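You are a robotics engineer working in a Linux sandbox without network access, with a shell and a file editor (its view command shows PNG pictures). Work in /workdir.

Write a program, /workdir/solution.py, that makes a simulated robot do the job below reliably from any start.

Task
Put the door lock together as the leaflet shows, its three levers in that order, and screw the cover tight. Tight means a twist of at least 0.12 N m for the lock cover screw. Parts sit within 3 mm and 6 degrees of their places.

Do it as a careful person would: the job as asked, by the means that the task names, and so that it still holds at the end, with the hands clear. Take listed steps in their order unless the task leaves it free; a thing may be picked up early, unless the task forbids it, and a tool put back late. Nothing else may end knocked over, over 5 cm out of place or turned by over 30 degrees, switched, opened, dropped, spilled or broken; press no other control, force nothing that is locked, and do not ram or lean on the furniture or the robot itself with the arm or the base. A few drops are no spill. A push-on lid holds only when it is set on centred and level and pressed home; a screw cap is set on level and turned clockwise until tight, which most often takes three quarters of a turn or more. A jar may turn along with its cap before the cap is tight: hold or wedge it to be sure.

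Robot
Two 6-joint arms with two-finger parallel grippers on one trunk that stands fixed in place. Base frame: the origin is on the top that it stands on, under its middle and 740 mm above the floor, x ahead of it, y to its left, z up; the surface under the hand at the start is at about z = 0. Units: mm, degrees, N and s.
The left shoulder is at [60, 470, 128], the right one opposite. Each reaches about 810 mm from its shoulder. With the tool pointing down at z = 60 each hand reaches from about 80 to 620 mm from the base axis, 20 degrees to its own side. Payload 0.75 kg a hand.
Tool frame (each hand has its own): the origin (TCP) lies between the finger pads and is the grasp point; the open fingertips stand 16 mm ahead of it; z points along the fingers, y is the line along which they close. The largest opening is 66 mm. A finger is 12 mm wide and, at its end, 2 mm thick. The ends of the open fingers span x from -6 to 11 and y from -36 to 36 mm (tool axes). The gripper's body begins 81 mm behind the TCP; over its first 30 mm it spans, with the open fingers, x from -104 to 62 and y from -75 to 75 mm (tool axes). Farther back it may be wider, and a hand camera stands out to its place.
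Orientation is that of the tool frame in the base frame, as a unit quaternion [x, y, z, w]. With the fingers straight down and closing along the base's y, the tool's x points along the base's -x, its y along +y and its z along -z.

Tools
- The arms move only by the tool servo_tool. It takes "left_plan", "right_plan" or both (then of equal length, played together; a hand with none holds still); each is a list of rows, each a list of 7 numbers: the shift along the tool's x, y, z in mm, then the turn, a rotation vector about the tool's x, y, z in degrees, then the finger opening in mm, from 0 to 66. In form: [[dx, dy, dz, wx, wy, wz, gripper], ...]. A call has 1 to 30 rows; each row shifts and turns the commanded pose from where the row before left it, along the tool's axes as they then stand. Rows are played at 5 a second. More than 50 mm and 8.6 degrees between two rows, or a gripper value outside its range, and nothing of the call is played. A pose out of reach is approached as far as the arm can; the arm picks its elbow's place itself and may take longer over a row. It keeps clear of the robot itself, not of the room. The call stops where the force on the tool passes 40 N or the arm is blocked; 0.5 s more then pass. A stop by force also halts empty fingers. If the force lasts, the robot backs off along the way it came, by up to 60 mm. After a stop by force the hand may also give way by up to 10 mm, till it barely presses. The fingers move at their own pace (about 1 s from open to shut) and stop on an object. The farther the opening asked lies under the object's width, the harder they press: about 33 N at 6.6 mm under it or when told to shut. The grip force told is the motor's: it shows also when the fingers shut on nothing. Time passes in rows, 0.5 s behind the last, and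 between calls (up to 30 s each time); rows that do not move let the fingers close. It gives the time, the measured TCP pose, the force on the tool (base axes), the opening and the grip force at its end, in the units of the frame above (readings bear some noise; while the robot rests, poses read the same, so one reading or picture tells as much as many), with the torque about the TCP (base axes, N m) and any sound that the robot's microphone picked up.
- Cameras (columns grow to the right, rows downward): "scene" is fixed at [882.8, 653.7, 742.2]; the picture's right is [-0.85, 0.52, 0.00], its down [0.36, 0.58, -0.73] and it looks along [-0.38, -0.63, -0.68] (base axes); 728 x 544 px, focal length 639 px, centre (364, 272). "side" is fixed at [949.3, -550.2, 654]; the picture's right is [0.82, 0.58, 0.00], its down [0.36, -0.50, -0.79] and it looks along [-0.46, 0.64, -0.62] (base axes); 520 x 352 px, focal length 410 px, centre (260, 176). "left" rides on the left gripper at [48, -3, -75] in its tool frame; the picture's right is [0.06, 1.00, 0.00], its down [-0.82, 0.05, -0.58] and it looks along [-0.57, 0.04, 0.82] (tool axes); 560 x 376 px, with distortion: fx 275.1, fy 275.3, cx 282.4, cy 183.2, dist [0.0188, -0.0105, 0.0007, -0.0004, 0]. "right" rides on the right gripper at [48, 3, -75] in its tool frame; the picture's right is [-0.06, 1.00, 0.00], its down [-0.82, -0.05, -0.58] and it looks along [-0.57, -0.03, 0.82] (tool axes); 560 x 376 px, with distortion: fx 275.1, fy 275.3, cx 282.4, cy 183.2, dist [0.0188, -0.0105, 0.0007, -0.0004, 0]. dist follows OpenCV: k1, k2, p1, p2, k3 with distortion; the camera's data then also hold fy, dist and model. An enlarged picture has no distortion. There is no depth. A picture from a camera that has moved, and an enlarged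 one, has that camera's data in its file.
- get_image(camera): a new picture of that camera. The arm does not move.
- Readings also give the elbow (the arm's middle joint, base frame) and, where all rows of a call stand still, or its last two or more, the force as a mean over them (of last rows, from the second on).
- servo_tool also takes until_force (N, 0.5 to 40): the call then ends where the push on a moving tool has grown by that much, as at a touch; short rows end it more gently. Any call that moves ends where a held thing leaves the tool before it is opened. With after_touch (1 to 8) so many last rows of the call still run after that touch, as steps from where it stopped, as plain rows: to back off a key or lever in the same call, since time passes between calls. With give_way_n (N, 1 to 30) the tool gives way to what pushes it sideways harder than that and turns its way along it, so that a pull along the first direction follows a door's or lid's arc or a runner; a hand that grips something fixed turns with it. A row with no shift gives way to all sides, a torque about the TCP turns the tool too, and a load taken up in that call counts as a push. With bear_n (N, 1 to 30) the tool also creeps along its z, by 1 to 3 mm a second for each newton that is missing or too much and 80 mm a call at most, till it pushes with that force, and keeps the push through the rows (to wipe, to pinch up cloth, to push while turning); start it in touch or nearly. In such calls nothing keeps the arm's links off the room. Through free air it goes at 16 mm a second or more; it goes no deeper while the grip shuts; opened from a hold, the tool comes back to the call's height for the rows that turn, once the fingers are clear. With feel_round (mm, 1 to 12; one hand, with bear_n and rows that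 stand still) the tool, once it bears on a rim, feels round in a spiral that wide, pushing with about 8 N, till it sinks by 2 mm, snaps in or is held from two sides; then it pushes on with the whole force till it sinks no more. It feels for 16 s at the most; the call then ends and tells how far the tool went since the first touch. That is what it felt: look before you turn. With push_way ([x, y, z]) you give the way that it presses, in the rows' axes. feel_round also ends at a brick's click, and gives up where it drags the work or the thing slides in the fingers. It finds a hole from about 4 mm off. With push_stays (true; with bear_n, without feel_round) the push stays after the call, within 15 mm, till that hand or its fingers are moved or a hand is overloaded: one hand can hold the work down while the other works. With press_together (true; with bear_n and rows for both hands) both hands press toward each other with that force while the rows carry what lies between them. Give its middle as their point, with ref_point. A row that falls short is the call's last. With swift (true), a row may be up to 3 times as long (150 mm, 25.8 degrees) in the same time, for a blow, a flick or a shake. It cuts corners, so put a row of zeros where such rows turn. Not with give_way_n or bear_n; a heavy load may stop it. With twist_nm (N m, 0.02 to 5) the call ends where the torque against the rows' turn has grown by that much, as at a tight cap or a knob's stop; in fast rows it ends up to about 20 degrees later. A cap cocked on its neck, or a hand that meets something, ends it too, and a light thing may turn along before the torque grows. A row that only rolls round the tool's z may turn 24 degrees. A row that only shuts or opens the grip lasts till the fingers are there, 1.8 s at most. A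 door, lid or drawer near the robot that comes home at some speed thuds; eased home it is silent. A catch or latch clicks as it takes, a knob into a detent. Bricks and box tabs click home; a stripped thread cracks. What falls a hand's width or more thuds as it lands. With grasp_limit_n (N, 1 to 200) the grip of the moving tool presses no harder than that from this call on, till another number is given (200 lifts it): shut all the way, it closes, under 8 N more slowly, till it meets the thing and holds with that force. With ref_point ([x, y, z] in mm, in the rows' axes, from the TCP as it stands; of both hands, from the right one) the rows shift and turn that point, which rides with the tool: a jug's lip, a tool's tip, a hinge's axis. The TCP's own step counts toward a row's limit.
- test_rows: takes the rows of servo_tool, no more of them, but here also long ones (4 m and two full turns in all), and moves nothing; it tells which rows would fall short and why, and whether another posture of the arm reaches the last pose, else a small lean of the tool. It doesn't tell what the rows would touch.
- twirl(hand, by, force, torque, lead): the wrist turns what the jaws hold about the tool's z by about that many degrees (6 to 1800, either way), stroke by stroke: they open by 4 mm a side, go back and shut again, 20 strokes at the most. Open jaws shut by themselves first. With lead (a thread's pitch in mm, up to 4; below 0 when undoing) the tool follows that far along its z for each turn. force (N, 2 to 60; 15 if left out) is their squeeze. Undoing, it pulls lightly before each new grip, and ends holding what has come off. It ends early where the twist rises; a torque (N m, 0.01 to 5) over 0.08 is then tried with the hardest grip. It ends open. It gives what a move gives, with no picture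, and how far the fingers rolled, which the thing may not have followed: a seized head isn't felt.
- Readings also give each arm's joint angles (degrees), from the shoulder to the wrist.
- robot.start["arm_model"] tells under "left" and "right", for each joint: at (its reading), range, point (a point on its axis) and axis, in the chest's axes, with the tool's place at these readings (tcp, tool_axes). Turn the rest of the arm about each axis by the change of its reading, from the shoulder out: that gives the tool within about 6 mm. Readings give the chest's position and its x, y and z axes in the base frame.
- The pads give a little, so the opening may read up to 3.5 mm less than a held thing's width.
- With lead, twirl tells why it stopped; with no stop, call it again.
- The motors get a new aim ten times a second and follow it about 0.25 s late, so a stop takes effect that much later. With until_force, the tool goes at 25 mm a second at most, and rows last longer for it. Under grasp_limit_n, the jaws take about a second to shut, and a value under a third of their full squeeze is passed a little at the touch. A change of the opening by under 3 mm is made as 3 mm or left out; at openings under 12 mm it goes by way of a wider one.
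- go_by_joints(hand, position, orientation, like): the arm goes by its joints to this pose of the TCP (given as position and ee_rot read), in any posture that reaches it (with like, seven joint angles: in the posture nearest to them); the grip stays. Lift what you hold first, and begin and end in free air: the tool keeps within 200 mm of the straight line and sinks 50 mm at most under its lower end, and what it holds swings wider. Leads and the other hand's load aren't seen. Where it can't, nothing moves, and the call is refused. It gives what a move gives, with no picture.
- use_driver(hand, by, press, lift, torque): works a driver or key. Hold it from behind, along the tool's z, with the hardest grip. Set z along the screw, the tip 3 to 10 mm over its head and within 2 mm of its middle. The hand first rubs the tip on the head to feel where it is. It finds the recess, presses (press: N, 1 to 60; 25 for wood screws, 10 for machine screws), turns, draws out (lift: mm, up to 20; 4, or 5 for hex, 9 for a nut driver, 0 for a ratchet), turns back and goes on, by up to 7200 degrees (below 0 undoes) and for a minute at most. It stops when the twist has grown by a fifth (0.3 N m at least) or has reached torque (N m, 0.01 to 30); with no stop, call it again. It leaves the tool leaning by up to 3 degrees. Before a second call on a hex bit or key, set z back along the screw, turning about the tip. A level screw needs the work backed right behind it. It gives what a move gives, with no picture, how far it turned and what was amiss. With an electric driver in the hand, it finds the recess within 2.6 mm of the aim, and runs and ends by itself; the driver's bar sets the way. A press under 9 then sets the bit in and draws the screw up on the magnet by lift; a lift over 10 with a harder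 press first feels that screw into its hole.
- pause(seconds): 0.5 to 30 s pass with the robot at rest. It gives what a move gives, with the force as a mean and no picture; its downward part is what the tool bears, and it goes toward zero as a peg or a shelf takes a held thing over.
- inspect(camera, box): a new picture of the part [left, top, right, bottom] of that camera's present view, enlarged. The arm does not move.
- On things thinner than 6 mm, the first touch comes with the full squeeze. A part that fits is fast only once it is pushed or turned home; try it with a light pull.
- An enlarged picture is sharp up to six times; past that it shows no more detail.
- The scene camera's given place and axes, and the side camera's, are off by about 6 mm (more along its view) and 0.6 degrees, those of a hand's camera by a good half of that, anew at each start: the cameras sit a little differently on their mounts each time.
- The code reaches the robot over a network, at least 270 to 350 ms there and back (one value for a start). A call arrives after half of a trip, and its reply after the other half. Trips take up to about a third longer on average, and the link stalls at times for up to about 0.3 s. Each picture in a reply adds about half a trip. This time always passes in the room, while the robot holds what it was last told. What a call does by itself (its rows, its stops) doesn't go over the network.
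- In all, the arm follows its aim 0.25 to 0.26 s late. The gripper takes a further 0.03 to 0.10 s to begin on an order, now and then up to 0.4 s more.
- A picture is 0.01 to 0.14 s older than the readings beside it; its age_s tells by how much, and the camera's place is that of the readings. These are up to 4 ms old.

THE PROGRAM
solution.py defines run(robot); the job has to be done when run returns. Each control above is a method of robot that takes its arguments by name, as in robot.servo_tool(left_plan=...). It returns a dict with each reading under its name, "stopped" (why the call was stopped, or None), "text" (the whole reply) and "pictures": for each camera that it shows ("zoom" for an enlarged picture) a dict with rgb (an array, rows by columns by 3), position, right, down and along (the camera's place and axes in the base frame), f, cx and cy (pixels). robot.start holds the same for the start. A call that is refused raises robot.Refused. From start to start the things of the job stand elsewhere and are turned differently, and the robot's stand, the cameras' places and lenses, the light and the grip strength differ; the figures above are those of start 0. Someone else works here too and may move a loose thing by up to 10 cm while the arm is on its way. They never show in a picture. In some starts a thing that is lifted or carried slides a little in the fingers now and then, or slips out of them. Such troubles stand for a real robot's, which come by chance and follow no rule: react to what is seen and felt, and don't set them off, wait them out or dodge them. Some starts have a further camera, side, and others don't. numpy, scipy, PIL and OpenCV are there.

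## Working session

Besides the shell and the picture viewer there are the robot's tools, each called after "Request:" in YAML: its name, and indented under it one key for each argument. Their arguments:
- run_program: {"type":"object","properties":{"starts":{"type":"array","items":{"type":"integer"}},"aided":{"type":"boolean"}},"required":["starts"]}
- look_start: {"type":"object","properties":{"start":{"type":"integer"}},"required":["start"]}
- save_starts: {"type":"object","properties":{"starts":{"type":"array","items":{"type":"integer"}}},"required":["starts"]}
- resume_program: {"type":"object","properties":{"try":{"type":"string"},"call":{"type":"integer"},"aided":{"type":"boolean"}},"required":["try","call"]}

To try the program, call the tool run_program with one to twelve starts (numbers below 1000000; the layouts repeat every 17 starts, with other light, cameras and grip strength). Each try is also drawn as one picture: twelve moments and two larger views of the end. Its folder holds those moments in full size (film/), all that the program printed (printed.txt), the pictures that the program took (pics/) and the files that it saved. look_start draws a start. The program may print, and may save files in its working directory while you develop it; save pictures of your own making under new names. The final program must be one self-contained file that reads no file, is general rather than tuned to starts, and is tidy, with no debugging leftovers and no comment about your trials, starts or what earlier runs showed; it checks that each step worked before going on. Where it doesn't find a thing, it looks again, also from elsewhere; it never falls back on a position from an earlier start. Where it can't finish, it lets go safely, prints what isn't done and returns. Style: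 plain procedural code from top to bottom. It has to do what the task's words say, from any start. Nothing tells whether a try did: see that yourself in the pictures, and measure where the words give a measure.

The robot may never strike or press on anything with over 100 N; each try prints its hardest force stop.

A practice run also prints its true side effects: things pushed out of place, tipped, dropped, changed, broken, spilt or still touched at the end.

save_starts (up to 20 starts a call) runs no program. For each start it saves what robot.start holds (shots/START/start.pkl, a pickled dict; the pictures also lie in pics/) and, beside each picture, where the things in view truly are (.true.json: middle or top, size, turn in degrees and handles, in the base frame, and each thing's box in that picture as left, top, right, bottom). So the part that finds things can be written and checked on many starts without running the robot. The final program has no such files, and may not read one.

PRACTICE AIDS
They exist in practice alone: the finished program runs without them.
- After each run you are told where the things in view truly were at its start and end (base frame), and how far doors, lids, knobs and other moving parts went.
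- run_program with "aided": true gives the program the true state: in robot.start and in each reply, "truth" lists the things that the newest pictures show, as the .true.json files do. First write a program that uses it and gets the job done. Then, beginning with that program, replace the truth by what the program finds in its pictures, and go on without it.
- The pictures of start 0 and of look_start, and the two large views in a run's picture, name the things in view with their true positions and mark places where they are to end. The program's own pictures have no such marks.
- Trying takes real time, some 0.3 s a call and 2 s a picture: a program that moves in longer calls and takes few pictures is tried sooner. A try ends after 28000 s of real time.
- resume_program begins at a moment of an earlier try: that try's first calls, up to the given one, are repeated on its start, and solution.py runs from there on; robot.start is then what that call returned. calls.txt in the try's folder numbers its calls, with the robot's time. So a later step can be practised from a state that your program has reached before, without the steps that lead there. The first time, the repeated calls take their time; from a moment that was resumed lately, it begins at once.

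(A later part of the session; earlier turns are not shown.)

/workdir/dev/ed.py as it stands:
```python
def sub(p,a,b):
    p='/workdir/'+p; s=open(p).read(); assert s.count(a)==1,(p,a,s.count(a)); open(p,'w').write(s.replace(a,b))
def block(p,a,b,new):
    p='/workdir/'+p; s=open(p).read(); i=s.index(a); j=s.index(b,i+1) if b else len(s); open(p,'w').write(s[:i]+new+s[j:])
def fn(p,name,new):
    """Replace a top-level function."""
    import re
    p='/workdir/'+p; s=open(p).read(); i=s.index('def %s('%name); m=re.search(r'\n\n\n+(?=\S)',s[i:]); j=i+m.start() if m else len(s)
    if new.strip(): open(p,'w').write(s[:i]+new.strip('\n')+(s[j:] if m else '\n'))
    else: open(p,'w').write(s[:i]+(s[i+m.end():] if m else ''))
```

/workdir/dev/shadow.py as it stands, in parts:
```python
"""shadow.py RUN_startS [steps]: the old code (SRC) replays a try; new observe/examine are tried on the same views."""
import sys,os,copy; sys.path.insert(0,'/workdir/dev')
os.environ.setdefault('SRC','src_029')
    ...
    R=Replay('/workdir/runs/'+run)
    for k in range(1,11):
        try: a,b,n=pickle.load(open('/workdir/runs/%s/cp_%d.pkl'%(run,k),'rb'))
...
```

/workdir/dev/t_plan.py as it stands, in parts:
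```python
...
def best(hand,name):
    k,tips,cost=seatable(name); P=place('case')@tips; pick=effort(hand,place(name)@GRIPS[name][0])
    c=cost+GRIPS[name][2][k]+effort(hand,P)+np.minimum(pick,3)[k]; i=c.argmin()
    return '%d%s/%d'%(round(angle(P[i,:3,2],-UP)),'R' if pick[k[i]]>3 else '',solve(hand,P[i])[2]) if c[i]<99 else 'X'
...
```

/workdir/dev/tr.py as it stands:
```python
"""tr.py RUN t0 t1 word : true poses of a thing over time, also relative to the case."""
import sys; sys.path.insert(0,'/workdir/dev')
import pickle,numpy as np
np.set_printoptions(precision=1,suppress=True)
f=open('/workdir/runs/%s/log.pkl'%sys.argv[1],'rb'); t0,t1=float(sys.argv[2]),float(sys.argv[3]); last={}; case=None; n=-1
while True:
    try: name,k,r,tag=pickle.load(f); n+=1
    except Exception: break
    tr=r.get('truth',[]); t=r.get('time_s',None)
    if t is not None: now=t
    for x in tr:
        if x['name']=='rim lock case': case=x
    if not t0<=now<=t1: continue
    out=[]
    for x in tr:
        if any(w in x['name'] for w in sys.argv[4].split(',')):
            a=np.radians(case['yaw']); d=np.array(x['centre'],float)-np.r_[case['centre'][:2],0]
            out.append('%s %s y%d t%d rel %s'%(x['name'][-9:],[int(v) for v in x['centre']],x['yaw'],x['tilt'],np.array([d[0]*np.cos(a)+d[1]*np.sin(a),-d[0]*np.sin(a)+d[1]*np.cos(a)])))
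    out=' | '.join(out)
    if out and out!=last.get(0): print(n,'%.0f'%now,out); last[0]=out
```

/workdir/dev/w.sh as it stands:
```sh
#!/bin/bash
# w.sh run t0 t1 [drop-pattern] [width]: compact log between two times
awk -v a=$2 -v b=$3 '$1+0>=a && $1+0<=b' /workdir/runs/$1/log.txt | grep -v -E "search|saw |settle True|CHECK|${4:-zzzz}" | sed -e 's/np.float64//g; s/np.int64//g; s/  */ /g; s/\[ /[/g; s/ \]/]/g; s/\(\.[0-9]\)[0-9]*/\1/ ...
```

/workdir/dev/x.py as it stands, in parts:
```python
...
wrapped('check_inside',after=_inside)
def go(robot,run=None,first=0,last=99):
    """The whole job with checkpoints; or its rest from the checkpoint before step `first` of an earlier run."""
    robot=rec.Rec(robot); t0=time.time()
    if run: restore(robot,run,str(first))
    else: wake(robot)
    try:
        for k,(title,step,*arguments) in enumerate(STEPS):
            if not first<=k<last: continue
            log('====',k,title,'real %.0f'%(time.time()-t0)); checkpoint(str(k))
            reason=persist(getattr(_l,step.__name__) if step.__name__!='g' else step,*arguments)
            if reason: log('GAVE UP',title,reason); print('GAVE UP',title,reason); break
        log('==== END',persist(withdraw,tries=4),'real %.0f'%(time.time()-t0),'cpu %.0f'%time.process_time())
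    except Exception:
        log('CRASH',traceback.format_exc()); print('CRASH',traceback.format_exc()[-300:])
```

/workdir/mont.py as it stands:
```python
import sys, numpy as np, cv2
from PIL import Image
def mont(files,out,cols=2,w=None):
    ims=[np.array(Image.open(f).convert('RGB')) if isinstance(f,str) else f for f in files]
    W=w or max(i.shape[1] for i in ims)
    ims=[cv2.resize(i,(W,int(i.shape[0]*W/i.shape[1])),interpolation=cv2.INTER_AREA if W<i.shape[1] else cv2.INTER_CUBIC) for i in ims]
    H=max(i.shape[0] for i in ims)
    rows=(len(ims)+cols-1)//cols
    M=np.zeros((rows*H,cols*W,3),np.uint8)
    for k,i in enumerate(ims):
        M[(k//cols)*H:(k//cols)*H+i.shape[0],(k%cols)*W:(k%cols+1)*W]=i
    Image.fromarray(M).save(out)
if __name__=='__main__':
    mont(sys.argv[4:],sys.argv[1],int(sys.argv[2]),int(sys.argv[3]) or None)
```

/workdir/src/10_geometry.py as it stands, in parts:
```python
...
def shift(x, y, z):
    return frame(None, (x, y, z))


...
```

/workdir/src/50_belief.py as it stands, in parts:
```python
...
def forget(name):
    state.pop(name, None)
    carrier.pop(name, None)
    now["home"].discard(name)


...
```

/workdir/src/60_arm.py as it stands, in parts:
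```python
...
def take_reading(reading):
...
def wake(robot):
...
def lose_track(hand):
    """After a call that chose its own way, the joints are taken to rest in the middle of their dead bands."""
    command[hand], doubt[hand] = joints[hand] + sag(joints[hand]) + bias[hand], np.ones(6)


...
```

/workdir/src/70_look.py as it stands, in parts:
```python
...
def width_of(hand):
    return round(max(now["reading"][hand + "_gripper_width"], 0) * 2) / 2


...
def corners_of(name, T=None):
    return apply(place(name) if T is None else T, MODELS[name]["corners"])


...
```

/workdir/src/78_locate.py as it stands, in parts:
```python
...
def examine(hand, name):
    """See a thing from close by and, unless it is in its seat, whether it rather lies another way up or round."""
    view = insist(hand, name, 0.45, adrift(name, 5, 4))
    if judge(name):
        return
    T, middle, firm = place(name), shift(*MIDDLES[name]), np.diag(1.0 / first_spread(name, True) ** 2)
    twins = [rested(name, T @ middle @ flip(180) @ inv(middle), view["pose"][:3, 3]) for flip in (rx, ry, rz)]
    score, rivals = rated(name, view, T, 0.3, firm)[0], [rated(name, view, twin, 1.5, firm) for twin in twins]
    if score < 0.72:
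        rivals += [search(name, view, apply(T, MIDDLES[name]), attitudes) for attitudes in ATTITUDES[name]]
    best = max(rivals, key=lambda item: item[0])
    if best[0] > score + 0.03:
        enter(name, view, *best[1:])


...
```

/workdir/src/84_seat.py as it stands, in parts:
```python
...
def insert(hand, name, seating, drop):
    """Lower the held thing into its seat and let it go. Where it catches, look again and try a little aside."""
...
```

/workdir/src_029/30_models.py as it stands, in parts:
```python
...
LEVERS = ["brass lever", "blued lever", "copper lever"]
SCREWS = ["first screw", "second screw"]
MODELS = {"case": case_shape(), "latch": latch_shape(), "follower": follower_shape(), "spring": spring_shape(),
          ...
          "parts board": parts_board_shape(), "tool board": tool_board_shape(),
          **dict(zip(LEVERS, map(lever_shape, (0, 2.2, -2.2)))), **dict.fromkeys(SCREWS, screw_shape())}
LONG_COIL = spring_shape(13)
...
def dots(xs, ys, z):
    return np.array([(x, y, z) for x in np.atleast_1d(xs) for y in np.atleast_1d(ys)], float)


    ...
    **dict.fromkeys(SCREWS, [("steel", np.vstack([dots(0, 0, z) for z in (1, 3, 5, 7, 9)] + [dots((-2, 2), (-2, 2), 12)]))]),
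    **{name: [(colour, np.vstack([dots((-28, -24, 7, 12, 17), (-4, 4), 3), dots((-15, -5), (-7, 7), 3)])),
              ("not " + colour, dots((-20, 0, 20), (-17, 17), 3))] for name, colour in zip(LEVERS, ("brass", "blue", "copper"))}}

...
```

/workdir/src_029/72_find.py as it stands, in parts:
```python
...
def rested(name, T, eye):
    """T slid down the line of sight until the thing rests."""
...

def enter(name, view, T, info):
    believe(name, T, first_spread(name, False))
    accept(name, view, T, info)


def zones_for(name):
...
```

```bash
cd /workdir; ps aux | grep shadow | head -3; grep -v " SEAT " /tmp/sh1.txt | sed -n '11,200p' | cut -c5-200; echo; cat /tmp/sh1.txt /tmp/sh2.txt | grep " SEAT " | wc -l;  cat /tmp/sh1.txt /tmp/sh2.txt | grep " SEAT " | grep "NEW\|False" | cut -c5-200
```

```text
agent     9305  0.0  0.0   4320  2616 ?        S    20:20   0:00 grep shadow
start10 168.6 EXAMINE latch True [0.78, 0.18, 0.41, 0.14]  
start10 185.0 EXAMINE latch True [0.76, 0.19, 0.43, 0.17]  
start10 240.5 EXAMINE latch True [0.61, 0.27, 0.36, 0.25] 0.54 
start10 300.4 EXAMINE latch False [0.6, 0.23, 0.41, 0.29] 0.52 
start10 322.2 EXAMINE follower True [0.76, 0.47, 0.47, 0.76]  
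start10 378.3 EXAMINE spring True [0.58, 0.63, 0.63, 0.63] 0.68 CHANGED [ 392.   -156.22   13.91   17.92   90.91] -> [ 393.08 -156.18   14.27 -161.92   90.14]
start10 434.9 EXAMINE spring True [0.41, -0.59, 0.42, -0.59] 0.42 
start10 486.4 EXAMINE spring True [-0.66, -0.66, -0.62, -0.61] 0.38 CHANGED [427.87  -2.7   34.89 174.84  88.94] -> [429.43  -8.22  42.25 -15.27   1.75]
start10 538.4 EXAMINE spring False []  
start10 762.4 EXAMINE dead bolt True [0.74, 0.56, 0.2, 0.26]  
start10 818.0 EXAMINE brass lever True [0.89, 0.89, 0.32, 0.31]  
start10 862.5 EXAMINE blued lever True [0.85, 0.82, 0.3, 0.29]  
start10 903.9 EXAMINE copper lever True [0.87, 0.81, 0.27, 0.29]  
start10 1037.4 EXAMINE cover True [0.83, 0.38, 0.39, 0.52]  
start10 1105.2 EXAMINE first screw True [0.75, 0.42, 0.43, 0.75]  
start10 1325.7 EXAMINE second screw True [0.8, 0.42, 0.42, 0.8]  
start4 187.2 EXAMINE latch True [0.82, 0.34, 0.4, 0.18]  

84
start8 448.0 SEAT spring True True [ 0.34  0.4   3.93 -0.34  2.55 -2.88] NEW [-0.48  0.52  3.25  0.29 -0.03 -2.22]
start8 734.5 SEAT copper lever True True [ 0.12 -0.9  -0.2  -8.52  1.26  3.46] NEW [ 0.12 -1.09 -0.18 -0.06  0.75  3.7 ]
start8 739.8 SEAT copper lever True True [ 0.25 -0.64  0.1  -8.09  0.54  3.53] NEW [ 0.35 -1.26  0.45 -0.08  0.44  3.53]
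start10 439.8 SEAT spring True True [-2.76 -0.49  4.41  0.47 -3.13 -4.73] NEW [-2.72  0.32  3.95  1.08  1.09 -1.78]
start10 442.2 SEAT spring True True [-2.93 -0.37  4.03  0.31 -1.75 -2.55] NEW [-3.05 -0.17  2.66  0.86  1.85  0.2 ]
start10 496.5 SEAT spring False False [ 0.2  0.  -0.   0.  -0.  -0. ]
start10 898.2 SEAT blued lever True True [-0.8   0.09  2.43 -2.97  2.69  0.25] NEW [-0.57  0.8   2.02  2.85  1.35 -0.61]
start7 505.7 SEAT brass lever True True [-0.39 -0.34  4.51 -1.   -1.46  0.79] NEW [-0.57 -0.32  3.18 -0.74  0.71  0.31]
start16 480.6 SEAT brass lever True True [-2.07  0.49  2.58 -1.98 -0.63 -0.65] NEW [-1.49  0.49  2.65 -1.21  0.96 -0.72]
```

```bash
cd /workdir && dev/w.sh 029_start7 570 630 "settle\|sink" 170 | head -50; python dev/tr.py 029_start7 570 640 copper
```

```text
573 #131 parts board right True 
573 #132 copper lever right True 
573 best_grip right copper lever 2.7 w 20.2 35 lean 17 [-2.4 -0. -0.9]
578 #133 copper lever right True 
581 #134 copper lever right True 
588 grasp right [561 -291.6 14.7] F [-3. -1. 0.5] M [-0 0 0] w 18.6 32.4 None
590 #135 copper lever right True 
590 seat_plan copper lever cost 0.7 drop 4.5 lean 11
594 !! send the right arm was stopped: stopped in row 12 (right hand): the held thing left the tool; the commanded pose is now the measured one
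594 !! send the right arm was stopped: stopped in row 12 (right hand): the held thing left the tool; the commanded pose is now the measured one
594 !! play the right arm was stopped: stopped in row 12 (right hand): the held thing left the tool; the commanded pose is now the measured one
594 !! bring_in the right arm was stopped: stopped in row 12 (right hand): the held thing left the tool; the commanded pose is now the measured one
594 !! fit_part the right arm was stopped: stopped in row 12 (right hand): the held thing left the tool; the commanded pose is now the measured one
594 LOCATE copper lever [438.7 -64.4 94.5]
599 #136 case right True 
599 #137 parts board right True 
599 ENTER #138 copper lever right [468.8 -112.3 2.7 174.9 1.8]
603 #139 case right True 
603 #140 parts board right True 
603 #141 copper lever right True 
603 best_grip right copper lever inf
603 best_grip right copper lever inf
603 best_grip right copper lever inf
603 best_grip right copper lever inf
603 best_grip right copper lever ROUGH inf
603 !! bring_in the copper lever offers the right hand no grip
603 !! fit_part the copper lever offers the right hand no grip
603 LOCATE copper lever [470.1 -111.9 0.1]
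610 #142 case right True 
610 #143 parts board right True 
610 ENTER #144 copper lever right [469.7 -112.5 2 175 1.4]
614 #145 case right True 
614 #146 parts board right True 
614 #147 copper lever right True 
614 best_grip right copper lever inf
614 best_grip right copper lever inf
614 best_grip right copper lever inf
614 best_grip right copper lever inf
614 best_grip right copper lever ROUGH inf
614 !! bring_in the copper lever offers the right hand no grip
614 !! fit_part the copper lever offers the right hand no grip
614 LOCATE copper lever [469.8 -112.2 1.6]
621 #148 case right True 
621 #149 parts board right True 
621 ENTER #150 copper lever right [469.5 -112.5 1.4 175 1.5]
625 #151 case right True 
625 #152 parts board right True 
625 #153 copper lever right True 
625 best_grip right copper lever inf
625 best_grip right copper lever inf
399 573 ock lever [559, -284, 19] y85 t0 rel [-191.6  255.3]
411 588 ock lever [558, -284, 19] y85 t0 rel [-190.6  255.4]
412 590 ock lever [558, -283, 53] y85 t0 rel [-190.6  254.4]
414 595 ock lever [468, -107, 2] y175 t180 rel [-91.5  83.3]
```

```bash
cd /workdir && pkill -f shadow.py; python mont.py m1.png 3 620 runs/029_start7/v138.jpg runs/029_start7/v139.jpg runs/029_start7/v141.jpg runs/029_start10/v0*.jpg >/dev/null 2>&1; python mont.py m1.png 3 620 runs/029_start7/v138.jpg runs/029_start7/v139.jpg runs/029_start7/v141.jpg
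```

```text
(no output)
```

View /workdir/m1.png

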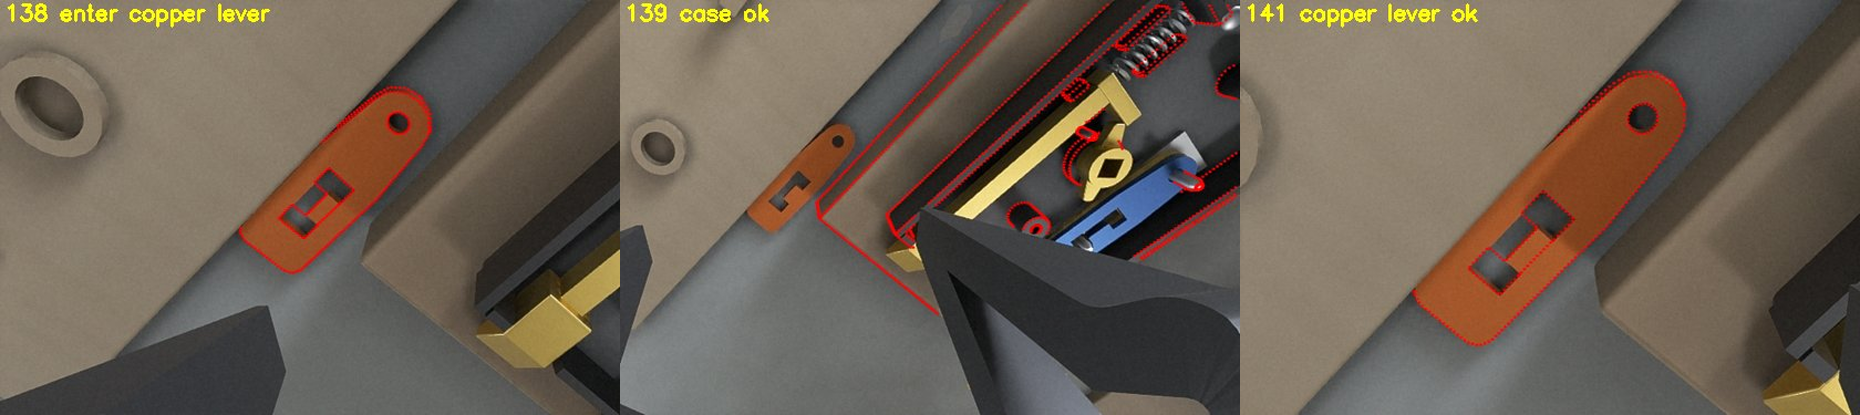

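```bash
cd /workdir && python - <<'E'
import sys; sys.path.insert(0,'/workdir/dev')
from ed import *
sub('src/78_locate.py','''    twins = [rested(name, T @ middle @ flip(180) @ inv(middle), view["pose"][:3, 3]) for flip in (rx, ry, rz)]
''','''    twins = [T @ middle @ flip(180) @ inv(middle) for flip in (rx, ry, rz)]
    twins = [shift(0, 0, corners_of(name)[:, 2].min() - corners_of(name, twin)[:, 2].min()) @ twin for twin in twins]
''')
sub('src/78_locate.py','if best[0] > score + 0.03:','if best[0] > max(score + 0.025, 0.55):')
sub('dev/shadow.py','for k in range(1,11):',"for k in eval(os.environ.get('K','range(1,11)')):")
sub('dev/x.py','''def go(robot,run=None,first=0,last=99):''','''def go(robot,run=None,first=0,last=99,prepare=None):''')
sub('dev/x.py','''    else: wake(robot)
''','''    else: wake(robot)
    if prepare:
        take_reading(robot.start)
        for h in HANDS: lose_track(h); opening[h]=width_of(h)
        prepare()
''')
E
(K='[5,6,7]' timeout 200 python dev/shadow.py 029_start13 029_start14 029_start16 029_start8 2>&1 | grep EXAM | cut -c5-200 > /tmp/a.txt &) ; K='[7]' timeout 200 python dev/shadow.py 029_start7 2>&1 | cut -c5-200; sleep 45; cat /tmp/a.txt; grep -h CHECKPOINT runs/029_start4/log.txt runs/029_start7/log.txt
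```

```text
start7 573.3 EXAMINE copper lever True [0.75, 0.67, 0.29, 0.23]  
start7 603.5 EXAMINE copper lever True [0.78, 0.84, 0.28, 0.28]  CHANGED [ 470.17 -111.99    0.11  174.78    0.7 ] -> [ 470.16 -111.96    3.08  174.63  179.65]
start7 614.6 EXAMINE copper lever True [0.76, 0.83, 0.27, 0.27]  CHANGED [ 469.85 -112.27    1.64  174.84    0.54] -> [ 470.09 -112.01    3.82  174.8   179.24]
start7 625.6 EXAMINE copper lever True [0.77, 0.83, np.float64(0.26), np.float64(0.26)]  CHANGED [ 469.61 -112.42    2.25  174.77    0.61] -> [ 469.94 -112.1     4.36  174.71  179.2 ]
start13 639.7 EXAMINE brass lever True [0.9, 0.9, 0.32, 0.32]  
start13 708.5 EXAMINE blued lever True [0.78, 0.75, 0.33, 0.33]  
start13 753.7 EXAMINE copper lever True [0.86, 0.82, 0.31, 0.32]  
start14 616.1 EXAMINE brass lever True [0.9, 0.9, 0.33, 0.32]  
start14 665.0 EXAMINE blued lever True [0.7, 0.68, 0.31, 0.31] 0.7 
start14 727.6 EXAMINE copper lever True [0.85, 0.8, 0.31, 0.32]  
start16 407.8 EXAMINE brass lever True [0.92, 0.92, 0.33, 0.33]  
start16 433.9 EXAMINE brass lever True [0.91, 0.91, 0.32, 0.31]  
start16 485.9 EXAMINE blued lever True [0.88, 0.85, 0.34, 0.33]  
start16 538.0 EXAMINE copper lever True [0.91, 0.86, 0.3, 0.31]  
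start8 509.4 EXAMINE brass lever True [0.91, 0.73, 0.29, 0.29]  
start8 565.2 EXAMINE blued lever True [0.88, 0.85, 0.32, 0.31]  
start8 618.8 EXAMINE copper lever True [0.9, 0.85, 0.31, 0.31]  
   0.0 CHECKPOINT 0 call 0 cpu 1
 123.5 CHECKPOINT 1 call 90 cpu 43
 237.1 CHECKPOINT 2 call 160 cpu 67
 333.1 CHECKPOINT 3 call 218 cpu 73
 386.2 CHECKPOINT 4 call 254 cpu 78
   0.0 CHECKPOINT 0 call 0 cpu 1
  99.9 CHECKPOINT 1 call 83 cpu 28
 249.7 CHECKPOINT 2 call 168 cpu 57
 324.0 CHECKPOINT 3 call 223 cpu 61
 392.1 CHECKPOINT 4 call 271 cpu 67
 451.5 CHECKPOINT 5 call 314 cpu 70
 513.0 CHECKPOINT 6 call 358 cpu 73
 566.3 CHECKPOINT 7 call 398 cpu 76
```

```bash
cd /workdir && python - <<'E'
import sys; sys.path.insert(0,'/workdir/dev')
from ed import *
sub('src/30_models.py','''    **{name: [(colour, np.vstack([dots((-28, -24, 7, 12, 17), (-4, 4), 3), dots((-15, -5), (-7, 7), 3)])),
              ("not " + colour, dots((-20, 0, 20), (-17, 17), 3))] for name, colour in zip(LEVERS, ("brass", "blue", "copper"))}}''',
'''    **{name: [(colour, np.vstack([dots((-28, -24, 7, 12, 17), (-4, 4), 1.5), dots((-11, -7), (-7, 7, -gate or 5), 1.5)])),
              ("not " + colour, np.vstack([dots((-20, 0, 20), (-17, 17), 1.5), dots((-11, -7), gate, 1.5)]))]
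       for name, colour, gate in zip(LEVERS, ("brass", "blue", "copper"), GATES)}}''')
sub('src/30_models.py','map(lever_shape, (0, 2.2, -2.2))','map(lever_shape, GATES)')
sub('src/30_models.py','''SCREWS = ["first screw"''','''GATES = (0, 2.2, -2.2)
SCREWS = ["first screw"''')
sub('src/78_locate.py','score + 0.025','score + 0.03')
sub('src/72_find.py','''def enter(name, view, T, info):
''','''def enter(name, view, T, info):
    """Take a thing to be where a search found it. The brass lever is the same either way up."""
    if name == "brass lever" and T[2, 2] < 0:
        T = T @ shift(0, 0, 3) @ rx(180)
''')
E
(K='[5,6,7]' timeout 250 python dev/shadow.py 029_start13 029_start14 029_start16 029_start8 2>&1 | grep EXAM | cut -c5-200 > /tmp/a.txt &) ; K='[5,6,7]' timeout 200 python dev/shadow.py 029_start7 029_start5 029_start9 2>&1 | grep EXAM| cut -c5-200; sleep 5; cat /tmp/a.txt
```

```text
start7 458.5 EXAMINE brass lever True [0.72, 0.72, 0.3, 0.3]  
start7 513.0 EXAMINE brass lever True []  
start7 517.6 EXAMINE blued lever True [0.82, 0.63, 0.28, 0.28]  
start7 573.3 EXAMINE copper lever True [0.75, 0.59, 0.27, 0.21]  
start7 603.5 EXAMINE copper lever True [0.69, 0.84, 0.26, 0.26] 0.84 CHANGED [ 470.17 -111.99    0.11  174.78    0.7 ] -> [ 470.16 -111.96    3.08  174.63  179.65]
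start7 614.6 EXAMINE copper lever True [0.67, 0.83, 0.25, 0.25] 0.83 CHANGED [ 469.85 -112.27    1.64  174.84    0.54] -> [ 470.05 -112.06    4.04  174.86  178.99]
start7 625.6 EXAMINE copper lever True [0.68, 0.83, np.float64(0.24), np.float64(0.24)] 0.83 CHANGED [ 469.61 -112.42    2.25  174.77    0.61] -> [ 469.94 -112.1     4.36  174.71  179.2 ]
start5 456.7 EXAMINE brass lever True [0.91, 0.91, 0.27, 0.27]  
start5 503.8 EXAMINE blued lever True [0.87, 0.74, 0.27, 0.28]  
start5 551.4 EXAMINE copper lever True [0.88, 0.75, 0.25, 0.25]  
start9 430.7 EXAMINE brass lever True [0.85, 0.85, 0.31, 0.3]  
start9 476.5 EXAMINE brass lever True []  CHANGED [389.79 -44.84  40.51 172.37  13.41] -> [393.66 -42.07  30.98 172.3    1.77]
start9 495.8 EXAMINE brass lever True []  
start9 500.8 EXAMINE blued lever True [0.77, 0.66, 0.28, 0.29]  
start9 561.4 EXAMINE copper lever True [0.87, 0.73, 0.28, 0.29]  
start13 639.7 EXAMINE brass lever True [0.9, 0.9, 0.3, 0.3]  
start13 708.5 EXAMINE blued lever True [0.78, 0.66, 0.31, 0.31]  
start13 753.7 EXAMINE copper lever True [0.86, 0.72, 0.29, 0.29]  
start14 616.1 EXAMINE brass lever True [0.9, 0.9, 0.3, 0.3]  
start14 665.0 EXAMINE blued lever True [0.7, 0.6, 0.29, 0.29] 0.7 
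start14 727.6 EXAMINE copper lever True [0.85, 0.71, 0.3, 0.29]  
start16 407.8 EXAMINE brass lever True [0.92, 0.92, 0.31, 0.31]  
start16 433.9 EXAMINE brass lever True [0.91, 0.91, 0.29, 0.29]  
start16 485.9 EXAMINE blued lever True [0.88, 0.75, 0.31, 0.31]  
start16 538.0 EXAMINE copper lever True [0.91, 0.77, 0.29, 0.28]  
start8 509.4 EXAMINE brass lever True [0.91, 0.73, 0.27, 0.27]  
start8 565.2 EXAMINE blued lever True [0.88, 0.75, 0.3, 0.3]  
start8 618.8 EXAMINE copper lever True [0.9, 0.75, 0.3, 0.29]  
```

```bash
cd /workdir
cat > solution.py <<'E'
import sys; sys.path.insert(0,'/workdir/dev')
from x import *
def lost():
    now['missed']['copper lever']=np.array([438.,-64,90]); forget('copper lever')
def run(robot):
    if robot.start['time_s']>500: go(robot,'029_start7',7,8,prepare=lost)
    else: go(robot,'029_start4',4,5)
E
sed -n '410,416p' runs/029_start7/calls.txt | cut -c1-150
```

```text
410 587.2 s servo_tool
411 588.4 s servo_tool
412 590.5 s servo_tool
413 590.9 s inspect
414 594.8 s servo_tool
415 599.0 s servo_tool
416 599.4 s inspect
```

Request:
resume_program:
  try: "029_start4"
  call: 254
  aided: true

```text
start 4: the program ran to its end; ended at 773 s after 260 calls; force stops 0; side effects: none; picture: runs/030_start4/film.png
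truly, at the start (base frame, mm): rim lock case middle [498.0, -6.0, 25.0], turned -13.0 degrees; latch bolt middle [287.0, -359.0, 14.0], turned 26.0 degrees; latch spring middle [438.0, -207.0, 14.0], turned -26.0 degrees; spindle follower middle [504.0, -170.0, 8.0], turned 33.0 degrees; dead bolt middle [363.0, -175.0, 13.0], turned 178.0 degrees; brass lock lever middle [495.0, -343.0, 19.0], turned 88.0 degrees; blued lock lever middle [450.0, -342.0, 19.0], turned 88.0 degrees; copper lock lever middle [540.0, -344.0, 19.0], turned 88.0 degrees; lock cover middle [606.0, 325.0, 20.0], turned 64.0 degrees; lock cover screw middle [515.0, 193.0, 13.0], turned -7.0 degrees; lock cover screw middle [463.0, 214.0, 13.0], turned -177.0 degrees; lock leaflet middle [171.0, -81.0, 133.0], turned 87.0 degrees; short screwdriver middle [412.0, 316.0, 57.0], turned -79.0 degrees; lock cover board middle [492.0, 267.0, 23.0], turned 95.0 degrees; lock parts board middle [437.0, -289.0, 9.0], turned 88.0 degrees
truly, at the end (base frame, mm): rim lock case middle [398.0, -17.0, 25.0], turned -1.0 degrees; latch bolt middle [366.0, 5.0, 35.0], turned -1.0 degrees; latch spring middle [435.0, 10.0, 33.0], turned 179.0 degrees; spindle follower middle [400.0, -15.0, 36.0], turned 46.0 degrees; dead bolt middle [371.0, -42.0, 36.0], turned -1.0 degrees; brass lock lever middle [507.0, -360.0, 19.0], turned 94.0 degrees; blued lock lever middle [462.0, -362.0, 19.0], turned 94.0 degrees; copper lock lever middle [552.0, -356.0, 19.0], turned 94.0 degrees; lock cover middle [606.0, 325.0, 20.0], turned 64.0 degrees; lock cover screw middle [515.0, 193.0, 13.0], turned -7.0 degrees; lock cover screw middle [463.0, 214.0, 13.0], turned -177.0 degrees; short screwdriver middle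 [412.0, 316.0, 57.0], turned -79.0 degrees; lock parts board middle [444.0, -314.0, 9.0], turned 95.0 degrees; lock cover board middle [492.0, 267.0, 23.0], turned 95.0 degrees
```

Request:
resume_program:
  try: "029_start7"
  call: 414
  aided: true

```text
start 7: the program ran to its end; ended at 1502 s after 512 calls; force stops 0; side effects: none; picture: runs/031_start7/film.png
truly, at the start (base frame, mm): rim lock case middle [528.0, 20.0, 25.0], turned -164.0 degrees; latch bolt middle [380.0, -155.0, 16.0], turned 2.0 degrees; latch spring middle [587.0, -212.0, 14.0], turned 63.0 degrees; spindle follower middle [432.0, -224.0, 17.0], turned -103.0 degrees; dead bolt middle [432.0, -342.0, 8.0], turned -3.0 degrees; brass lock lever middle [514.0, -280.0, 19.0], turned 85.0 degrees; blued lock lever middle [469.0, -276.0, 19.0], turned 85.0 degrees; copper lock lever middle [559.0, -284.0, 19.0], turned 85.0 degrees; lock cover middle [519.0, 302.0, 23.0], turned -92.0 degrees; lock cover screw middle [603.0, 299.0, 13.0], turned 54.0 degrees; lock cover screw middle [521.0, 176.0, 13.0], turned 151.0 degrees; lock leaflet middle [181.0, 124.0, 133.0], turned 86.0 degrees; short screwdriver middle [397.0, 308.0, 57.0], turned -80.0 degrees; lock cover board middle [476.0, 258.0, 23.0], turned 95.0 degrees; lock parts board middle [459.0, -223.0, 9.0], turned 85.0 degrees
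truly, at the end (base frame, mm): rim lock case middle [391.0, -19.0, 25.0], turned -178.0 degrees; latch bolt middle [424.0, -39.0, 35.0], turned -177.0 degrees; spindle follower middle [389.0, -21.0, 36.0], turned -138.0 degrees; dead bolt middle [415.0, 9.0, 36.0], turned -178.0 degrees; brass lock lever middle [395.0, 8.0, 33.0], turned -176.0 degrees; blued lock lever middle [395.0, 8.0, 36.0], turned -178.0 degrees; copper lock lever middle [417.0, -424.0, 2.0], turned 135.0 degrees; lock cover middle [519.0, 302.0, 23.0], turned -92.0 degrees; lock cover screw middle [603.0, 299.0, 13.0], turned 54.0 degrees; lock cover screw middle [521.0, 176.0, 13.0], turned 151.0 degrees; short screwdriver middle [397.0, 308.0, 57.0], turned -80.0 degrees; laser level middle [230.0, 870.0, 95.0], turned -90.0 degrees; lock cover board middle [476.0, 258.0, 23.0], turned 95.0 degrees; lock parts board middle [459.0, -223.0, 9.0], turned 85.0 degrees
truly, parts that move: laser level switch turns from -10 (shut) to 10 (open) degrees: -10 at the start, -10 to -10 on the way, -10 at the end
GAVE UP fitting the copper lever the copper lever cannot be seated as it lies in the fingers
```

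```bash
cd /workdir && dev/w.sh 030_start4 0 2000 "settle\|sink\|True $" 170 | head -120
```

```text
386 ==== 4 fitting the dead bolt real 0
412 #1 parts board right True 
412 #2 dead bolt right True 
412 best_grip right dead bolt inf
412 best_grip right dead bolt inf
412 best_grip right dead bolt inf
412 best_grip right dead bolt inf
412 best_grip left case 1.1 w 3 12 lean 20 [2.3 45.5 33.4]
412 best_grip right case 0.4 w 3 18 lean 0 [-0. -45.5 33.]
412 DRAG right case [377.8 -63.4 -0.3] -> [387.8 -15.4 -0.3] 4
421 #3 case right True 
423 #4 case right True 
429 grasp right [376.6 -109.2 32.4] F [-1.3 -1.4 5.7] M [-0 -0 -0] w 2.7 30.9 None
431 drag step [13.3 27.6 -0.3] case [391.4 -35.8 -0.6] F [-6.6 -11.9 0.5]
431 #5 case scene True 
433 drag step [0 16.1 -1.1] case [391.9 -19.5 -1.1] F [-4.5 -11.6 -0.4]
433 #6 case scene True 
436 drag step [0.8 1.9 0.9] case [392.2 -17.8 -0.6] F [-3.4 -10.8 -1.7]
436 #7 case scene True 
441 #8 case right True 
441 DRAGGED [392.4 -17.7 -0.7]
441 #9 case scene True 
441 #10 case side True 
449 #11 parts board right True 
449 #12 dead bolt right True 
449 best_grip right dead bolt inf
449 best_grip right dead bolt inf
449 best_grip right dead bolt inf
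449 best_grip right dead bolt inf
449 best_grip right dead bolt ROUGH 9.7 w 26.7 42 lean 15 [-38.8 1.6 5.5]
458 #13 dead bolt right True 
460 #14 dead bolt right True 
465 grasp right [395.1 -177.7 12.3] F [-0.8 1.1 3.6] M [0 -0 -0] w 12.6 30.8 None
467 #15 dead bolt right False share 0.3 len 1035
467 #16 dead bolt right True 
467 seat_plan dead bolt cost 0.1 drop 0 lean 18
477 #17 dead bolt right True 
477 #18 case right True 
477 at seat dead bolt [-1.7 0.3 41.3 4 3.8 0.3] ('TRUE', [-1.6, 2.5, 37.5], 'tilt', 92)
480 #19 dead bolt right True 
480 #20 case right True 
480 at seat dead bolt [1.4 -2.1 24.7 4.1 -3.2 -0.3] ('TRUE', [0.4, 0.6, 19.5], 'tilt', 92)
490 sink dead bolt [0.5 -0.2 20.4 4 -0.1 0.] F [1.7 -0.5 0.7] ('TRUE', [-0.6, 2.5, 15.5], 'tilt', 92)
491 sink dead bolt [0.7 -0.3 17.7 3.9 -0.1 -0.1] F [1.4 0.2 0.6] ('TRUE', [-0.6, 2.5, 12.5], 'tilt', 92)
492 sink dead bolt [0.6 -0.3 15.4 4 -0.2 -0.2] F [0.2 1.4 0.3] ('TRUE', [-0.6, 2.5, 10.5], 'tilt', 92)
494 sink dead bolt [0.7 -0.2 12.8 4 -0.2 -0.2] F [0.2 0.6 1.] ('TRUE', [-0.6, 2.5, 7.5], 'tilt', 92)
495 sink dead bolt [0.8 0 10.7 4 -0.2 -0.2] F [0.4 0.2 1.5] ('TRUE', [0.4, 2.5, 5.5], 'tilt', 92)
496 sink dead bolt [1.2 0.6 9.9 4.1 -0.3 -0.1] F [0.1 0.8 2.8] ('TRUE', [0.4, 2.5, 5.5], 'tilt', 92)
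497 sink dead bolt [0.5 0.4 8 4.2 -0.2 0.1] F [1.6 3.4 2.1] ('TRUE', [0.4, 2.5, 3.5], 'tilt', 92)
499 sink dead bolt [0.5 0.8 7.6 4.2 -0.2 -0] F [2.3 1.7 7.1] ('TRUE', [0.4, 3.5, 3.5], 'tilt', 92)
500 sink dead bolt [0.5 0.9 7.5 4.4 -0.2 0.] F [3.9 3.1 7.2] ('TRUE', [0.4, 3.5, 3.5], 'tilt', 93)
501 sink dead bolt [0.5 1 7.5 4.7 -0.1 0] F [3. 4.2 9.6] ('TRUE', [0.4, 3.5, 3.5], 'tilt', 93)
503 sink dead bolt [0.5 0.7 7.7 4.8 -0.5 -0.1] F [4.2 5.6 8.9] ('TRUE', [0.4, 2.5, 3.5], 'tilt', 93)
504 sink dead bolt [0.2 -0.3 7.6 4.6 -0.3 -0] F [4.6 5.1 7.3] ('TRUE', [-0.6, 1.5, 3.5], 'tilt', 93)
504 #21 dead bolt right True 
504 #22 case right True 
504 at seat dead bolt [0.5 -0.5 8.1 5.8 -1.4 -0.3] ('TRUE', [-0.6, 1.5, 3.5], 'tilt', 93)
507 #23 dead bolt right True 
507 #24 case right True 
507 at seat dead bolt [2 -1 28.8 3.2 -1.4 -0.4] ('TRUE', [0.4, 1.5, 23.5], 'tilt', 91)
517 sink dead bolt [0.7 -0.1 20.8 4.2 -0.1 -0] F [1.3 0.4 0.] ('TRUE', [-0.6, 2.5, 15.5], 'tilt', 92)
518 sink dead bolt [0 -0.8 15.7 3.7 0.1 0] F [-5.1 -4.9 -1.5] ('TRUE', [-1.6, 1.5, 10.5], 'tilt', 91)
519 sink dead bolt [1.1 0.2 13 4 -0 -0] F [2.1 0.9 0.5] ('TRUE', [-0.6, 2.5, 8.5], 'tilt', 92)
520 sink dead bolt [0.8 0.2 11.1 4 -0 0] F [0.4 1.6 1.7] ('TRUE', [-0.6, 2.5, 5.5], 'tilt', 92)
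522 sink dead bolt [0.4 0.3 9.4 4.3 -0 0.1] F [-0.3 -1.1 1.7] ('TRUE', [-0.6, 2.5, 5.5], 'tilt', 92)
523 sink dead bolt [0.7 0.2 8.8 4.1 -0.1 -0.2] F [-0.4 -0.8 2.3] ('TRUE', [-0.6, 2.5, 4.5], 'tilt', 92)
524 sink dead bolt [0.4 0.3 7.2 4.1 -0 0] F [1.8 0.5 5.8] ('TRUE', [-0.6, 2.5, 3.5], 'tilt', 92)
525 sink dead bolt [0.4 0.3 7.2 4.3 -0 0.1] F [1.2 1.4 6.5] ('TRUE', [-0.6, 2.5, 3.5], 'tilt', 92)
527 sink dead bolt [0.4 0.3 7.2 4.2 -0 -0.] F [2.4 2.7 8.7] ('TRUE', [-0.6, 2.5, 3.5], 'tilt', 92)
528 sink dead bolt [0.4 0.2 7.3 4.4 -0.3 -0.1] F [-1. -3.1 5.6] ('TRUE', [-0.6, 2.5, 3.5], 'tilt', 92)
529 sink dead bolt [0.3 0.3 7.3 4.5 -0.1 -0] F [-1.5 -1.3 5.7] ('TRUE', [-0.6, 2.5, 3.5], 'tilt', 92)
531 sink dead bolt [0.4 0.2 7.3 4.5 -0.3 -0] F [4. 4.7 10.2] ('TRUE', [-0.6, 2.5, 3.5], 'tilt', 92)
531 #25 dead bolt right True 
531 #26 case right True 
531 at seat dead bolt [0.6 -0 7.7 4.9 -1.9 -0.2] ('TRUE', [-0.6, 2.5, 3.5], 'tilt', 92)
534 #27 dead bolt right True 
534 #28 case right True 
534 at seat dead bolt [0.7 -0.6 29.4 3.5 -2.6 -0.2] ('TRUE', [-0.6, 1.5, 24.5], 'tilt', 91)
546 sink dead bolt [2.3 -0.3 19. 4.1 -0.2 -0] F [1. 2.2 -0.5] ('TRUE', [0.4, 2.5, 13.5], 'tilt', 92)
547 sink dead bolt [2.4 -0.1 16.4 4.2 -0.2 -0] F [-0.2 -0.3 0.7] ('TRUE', [0.4, 2.5, 11.5], 'tilt', 92)
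549 sink dead bolt [1.9 -0.6 13 4. -0 -0.1] F [-4.2 -6. -0.5] ('TRUE', [0.4, 1.5, 7.5], 'tilt', 92)
550 sink dead bolt [3 1.4 12.4 4.4 -0.3 -0.1] F [1. 1.5 1.6] ('TRUE', [1.4, 3.6, 7.5], 'tilt', 92)
551 sink dead bolt [1.9 0.7 8.2 4.4 -0.1 0.2] F [5.2 7.9 -1.4] ('TRUE', [0.4, 2.5, 4.5], 'tilt', 92)
552 sink dead bolt [1.4 -0.3 6.4 4.2 -0.1 0.2] F [-3.9 -5. 1.9] ('TRUE', [0.4, 2.5, 3.5], 'tilt', 92)
554 sink dead bolt [1.6 0.9 6.5 4.4 -0.2 -0.1] F [-3.8 -5.9 0.6] ('TRUE', [0.4, 3.5, 3.5], 'tilt', 92)
555 sink dead bolt [1.5 0.3 6.5 4.4 -0.1 0.1] F [-3.9 -4. 4.5] ('TRUE', [0.4, 2.5, 3.5], 'tilt', 92)
556 sink dead bolt [1.6 0.4 6.5 4.5 -0.1 0] F [2.5 1.9 8.5] ('TRUE', [0.4, 2.5, 3.5], 'tilt', 92)
558 sink dead bolt [1.6 0.4 6.5 4.5 -0.1 0] F [3.6 2.7 9.3] ('TRUE', [0.4, 2.5, 3.5], 'tilt', 92)
559 sink dead bolt [1.7 0.3 6.5 4.4 -0.2 -0.1] F [2.1 2.4 5.8] ('TRUE', [0.4, 2.5, 3.5], 'tilt', 92)
559 #29 dead bolt right True 
559 #30 case right True 
559 at seat dead bolt [2.1 0 7.6 4.6 -0.9 0.1] ('TRUE', [0.4, 2.5, 3.5], 'tilt', 92)
562 #31 dead bolt right True 
562 #32 case right True 
562 at seat dead bolt [-0.7 0.2 27.7 4 1.5 0] ('TRUE', [-1.6, 2.5, 23.5], 'tilt', 91)
570 sink dead bolt [-0.4 1 20.3 4.2 -0.3 -0.2] F [1.7 1.5 0.5] ('TRUE', [-1.6, 3.5, 15.5], 'tilt', 92)
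571 sink dead bolt [-0.6 1.3 19.1 4.3 -0.2 0.1] F [-4.1 -5.6 -0.8] ('TRUE', [-1.6, 3.5, 14.5], 'tilt', 92)
573 sink dead bolt [-1 1.1 15.6 4 0 -0.3] F [-0.8 -2.7 0.5] ('TRUE', [-1.6, 3.5, 11.5], 'tilt', 91)
574 sink dead bolt [0.3 1.1 12.2 4 -0.4 -0.2] F [1.5 -0.1 0.3] ('TRUE', [-0.6, 3.5, 7.5], 'tilt', 91)
575 sink dead bolt [-0.1 1 9 4.1 -0.3 -0.2] F [2.9 1. 3.7] ('TRUE', [-0.6, 3.5, 4.5], 'tilt', 91)
576 sink dead bolt [-0 1 8.7 4.4 -0.1 -0.2] F [4. 2.1 8.9] ('TRUE', [-0.6, 3.5, 4.5], 'tilt', 92)
578 sink dead bolt [-0 1.1 8.6 4.5 -0.1 -0.3] F [4.8 1.6 9.6] ('TRUE', [-0.6, 3.5, 3.5], 'tilt', 91)
579 sink dead bolt [-0 1 8.7 4.6 -0.3 -0.3] F [5.9 2.7 9.7] ('TRUE', [-0.6, 3.5, 3.5], 'tilt', 92)
580 sink dead bolt [-0.6 0.6 8.8 4.6 -0.3 -0.3] F [-1.3 -2.9 4.2] ('TRUE', [-1.6, 2.5, 3.5], 'tilt', 92)
582 sink dead bolt [-0.6 0.6 8.8 4.6 -0.3 -0.3] F [1. -0.8 6.] ('TRUE', [-1.6, 2.5, 3.5], 'tilt', 92)
582 #33 dead bolt right True 
582 #34 case right True 
582 at seat dead bolt [-0.1 0.3 9.2 4.6 -1.5 -0.4] ('TRUE', [-1.6, 2.5, 3.5], 'tilt', 92)
585 #35 dead bolt right True 
585 #36 case right True 
585 at seat dead bolt [-2 1.4 28.9 3.9 0.8 0.1] ('TRUE', [-2.6, 3.5, 23.5], 'tilt', 91)
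594 sink dead bolt [0.4 -0.5 21.6 4.1 -0.2 -0] F [5.3 7.1 -1.4] ('TRUE', [-0.6, 1.5, 16.5], 'tilt', 91)
595 sink dead bolt [-1.2 -2 16.3 3.9 0.2 0.1] F [-3.9 -5.7 -0.9] ('TRUE', [-1.6, 0.5, 11.5], 'tilt', 91)
597 sink dead bolt [1.1 -1 13.3 3.9 -0.1 0.2] F [-3.5 -4.8 -0.5] ('TRUE', [0.4, 1.5, 8.5], 'tilt', 91)
598 sink dead bolt [0.6 -0.9 8.7 4.2 -0 -0.2] F [3.1 3. 2.2] ('TRUE', [-0.6, 1.5, 3.5], 'tilt', 91)
599 sink dead bolt [0.6 -0.7 8.5 4.3 0 -0.1] F [2.8 2.6 8.] ('TRUE', [-0.6, 1.5, 3.5], 'tilt', 91)
601 sink dead bolt [0.5 -0.8 8.5 4.5 0 -0.2] F [3.3 3.1 9.4] ('TRUE', [-0.6, 1.5, 3.5], 'tilt', 92)
602 sink dead bolt [0.6 -0.6 8.6 4.7 -0.1 0] F [3.5 3.1 8.2] ('TRUE', [-0.6, 1.5, 3.5], 'tilt', 92)
603 sink dead bolt [0.5 -0.7 8.6 4.7 -0.1 -0.1] F [-1.9 -1.5 5.3] ('TRUE', [-0.6, 1.5, 3.5], 'tilt', 92)
605 sink dead bolt [0.5 -0.6 8.6 4.7 -0.1 0] F [4.1 4.6 7.4] ('TRUE', [-0.6, 1.5, 3.5], 'tilt', 92)
```

```bash
cd /workdir && dev/w.sh 031_start7 0 1000 "settle\|sink\|True $" 170 | head -120
```

```text
594 ==== 7 fitting the copper lever real 0
594 LOCATE copper lever [438. -64. 90.]
598 #1 case right True 
598 #2 parts board right True 
598 ENTER #3 copper lever right [469 -111.9 1.8 175 1.9]
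598 best_grip left case 13.1 w 3 18 lean 20 [71.5 -28.6 36.2]
598 best_grip right case 0.9 w 3 12 lean 10 [-31.2 45.5 33.1]
598 DRAG right case [382.8 -23.9 177.1] -> [392.8 0 -170.8] 2
617 #4 case right True 
621 #5 case right True 
626 grasp right [411.5 -71 33.9] F [-3.3 -3.9 1.6] M [0 0 -0] w 2.9 32.3 None
628 drag step [19.4 25.6 11.5] case [393.4 -5 -171.3] F [-10.3 -11.4 3.3]
628 #6 case scene True 
633 #7 case right True 
633 DRAGGED [393.3 -5.6 -170.4]
633 #8 case scene True 
633 #9 parts board scene True 
633 #10 case side True 
633 #11 parts board side True 
644 #12 parts board right True 
644 #13 copper lever right True 
644 ENTER #14 copper lever right [469.5 -111.7 3.6 174.9 179.8]
644 best_grip right copper lever inf
644 best_grip right copper lever inf
644 best_grip right copper lever inf
644 best_grip right copper lever inf
644 best_grip left case 9.5 w 3 18 lean 20 [71.5 -28.6 36.2]
644 best_grip right case 0.8 w 3 12 lean 10 [-1.2 45.5 33.1]
644 DRAG right case [393.3 -5.6 -170.5] -> [403.3 30.3 -164.5] 3
655 #15 case right True 
657 #16 case right True 
662 grasp right [402.8 -50.3 32.3] F [1.6 1.3 7.9] M [-0.1 0.2 0] w 2.9 32.1 None
664 drag step [17.5 29.7 5.2] case [406.8 23.1 -165.2] F [-5.4 -10.7 0.2]
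664 #17 case scene True 
666 drag step [1.1 2.2 -0] case [408.4 26.2 -165] F [4.2 0.1 0.5]
666 #18 case scene True 
669 drag step [-1.2 3.2 -0.2] case [406.4 28.1 -165] F [-4.6 -11.2 -2.1]
669 #19 case scene True 
674 #20 case right True 
674 DRAGGED [407 28.8 -165.3]
674 #21 case scene True 
674 #22 tool board scene True 
674 #23 case side True 
674 #24 tool board side True 
685 #25 parts board right True 
685 #26 copper lever right True 
685 best_grip right copper lever inf
685 best_grip right copper lever inf
685 best_grip right copper lever inf
685 best_grip right copper lever inf
685 best_grip right copper lever ROUGH inf
685 RAKE copper lever [470.1 -112.1 3.4 174.9 179.8] ([468, -107, 2], 175, 180)
706 !! rake the copper lever offers the right hand no grip
706 !! bring_in the copper lever offers the right hand no grip
706 !! fit_part the copper lever offers the right hand no grip
706 LOCATE copper lever [470.1 -112.1 3.4]
711 #27 parts board right True 
711 ENTER #28 copper lever right [471.9 -110 -0.1 174 7.9]
719 #29 parts board right True 
719 #30 copper lever right True 
719 ENTER #31 copper lever right [471.5 -110.7 3.3 174.2 175.4]
719 best_grip right copper lever inf
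719 best_grip right copper lever inf
719 best_grip right copper lever inf
719 best_grip right copper lever inf
719 best_grip right copper lever ROUGH inf
719 RAKE copper lever [471.5 -110.7 3.3 174.2 175.4] ([469, -106, 2], 174, 180)
745 !! rake the copper lever offers the right hand no grip
745 !! bring_in the copper lever offers the right hand no grip
745 !! fit_part the copper lever offers the right hand no grip
745 LOCATE copper lever [471.5 -110.7 3.3]
750 #32 parts board right True 
750 ENTER #33 copper lever right [469.4 -112.8 12.6 176.6 170.3]
758 #34 parts board right True 
758 #35 copper lever right True 
758 best_grip right copper lever inf
758 best_grip right copper lever inf
758 best_grip right copper lever inf
758 best_grip right copper lever inf
758 best_grip right copper lever ROUGH inf
758 RAKE copper lever [470.4 -111.5 7.6 175. 176.8] ([469, -106, 2], 174, 180)
785 !! rake the copper lever offers the right hand no grip
785 !! bring_in the copper lever offers the right hand no grip
785 !! fit_part the copper lever offers the right hand no grip
785 LOCATE copper lever [470.4 -111.5 7.6]
790 #36 parts board right True 
790 ENTER #37 copper lever right [469.5 -111.9 10.1 175.6 173.7]
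800 #38 parts board right True 
800 #39 copper lever right True 
800 best_grip right copper lever inf
800 best_grip right copper lever inf
800 best_grip right copper lever inf
800 best_grip right copper lever inf
800 best_grip right copper lever ROUGH inf
800 RAKE copper lever [470.7 -110.9 5.5 174.5 179.1] ([469, -106, 2], 174, 180)
823 !! rake the copper lever offers the right hand no grip
823 !! bring_in the copper lever offers the right hand no grip
823 !! fit_part the copper lever offers the right hand no grip
823 LOCATE copper lever [470.7 -110.9 5.5]
827 #40 parts board right True 
827 ENTER #41 copper lever right [470.8 -111.5 9.5 175.8 174.2]
838 #42 parts board right True 
838 #43 copper lever right True 
838 best_grip right copper lever inf
838 best_grip right copper lever inf
838 best_grip right copper lever inf
838 best_grip right copper lever inf
838 best_grip right copper lever ROUGH inf
838 RAKE copper lever [471.5 -110.3 5.3 174.4 178.8] ([470, -105, 2], 174, 180)
862 !! rake the copper lever offers the right hand no grip
862 !! bring_in the copper lever offers the right hand no grip
862 !! fit_part the copper lever offers the right hand no grip
862 LOCATE copper lever [471.5 -110.3 5.3]
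867 #44 parts board right True 
867 ENTER #45 copper lever right [473 -109. 1.3 174.5 8.1]
870 #46 parts board right True 
870 #47 copper lever right True 
870 ENTER #48 copper lever right [473.3 -108.7 2.1 173.7 167.5]
870 best_grip right copper lever inf
870 best_grip right copper lever inf
```

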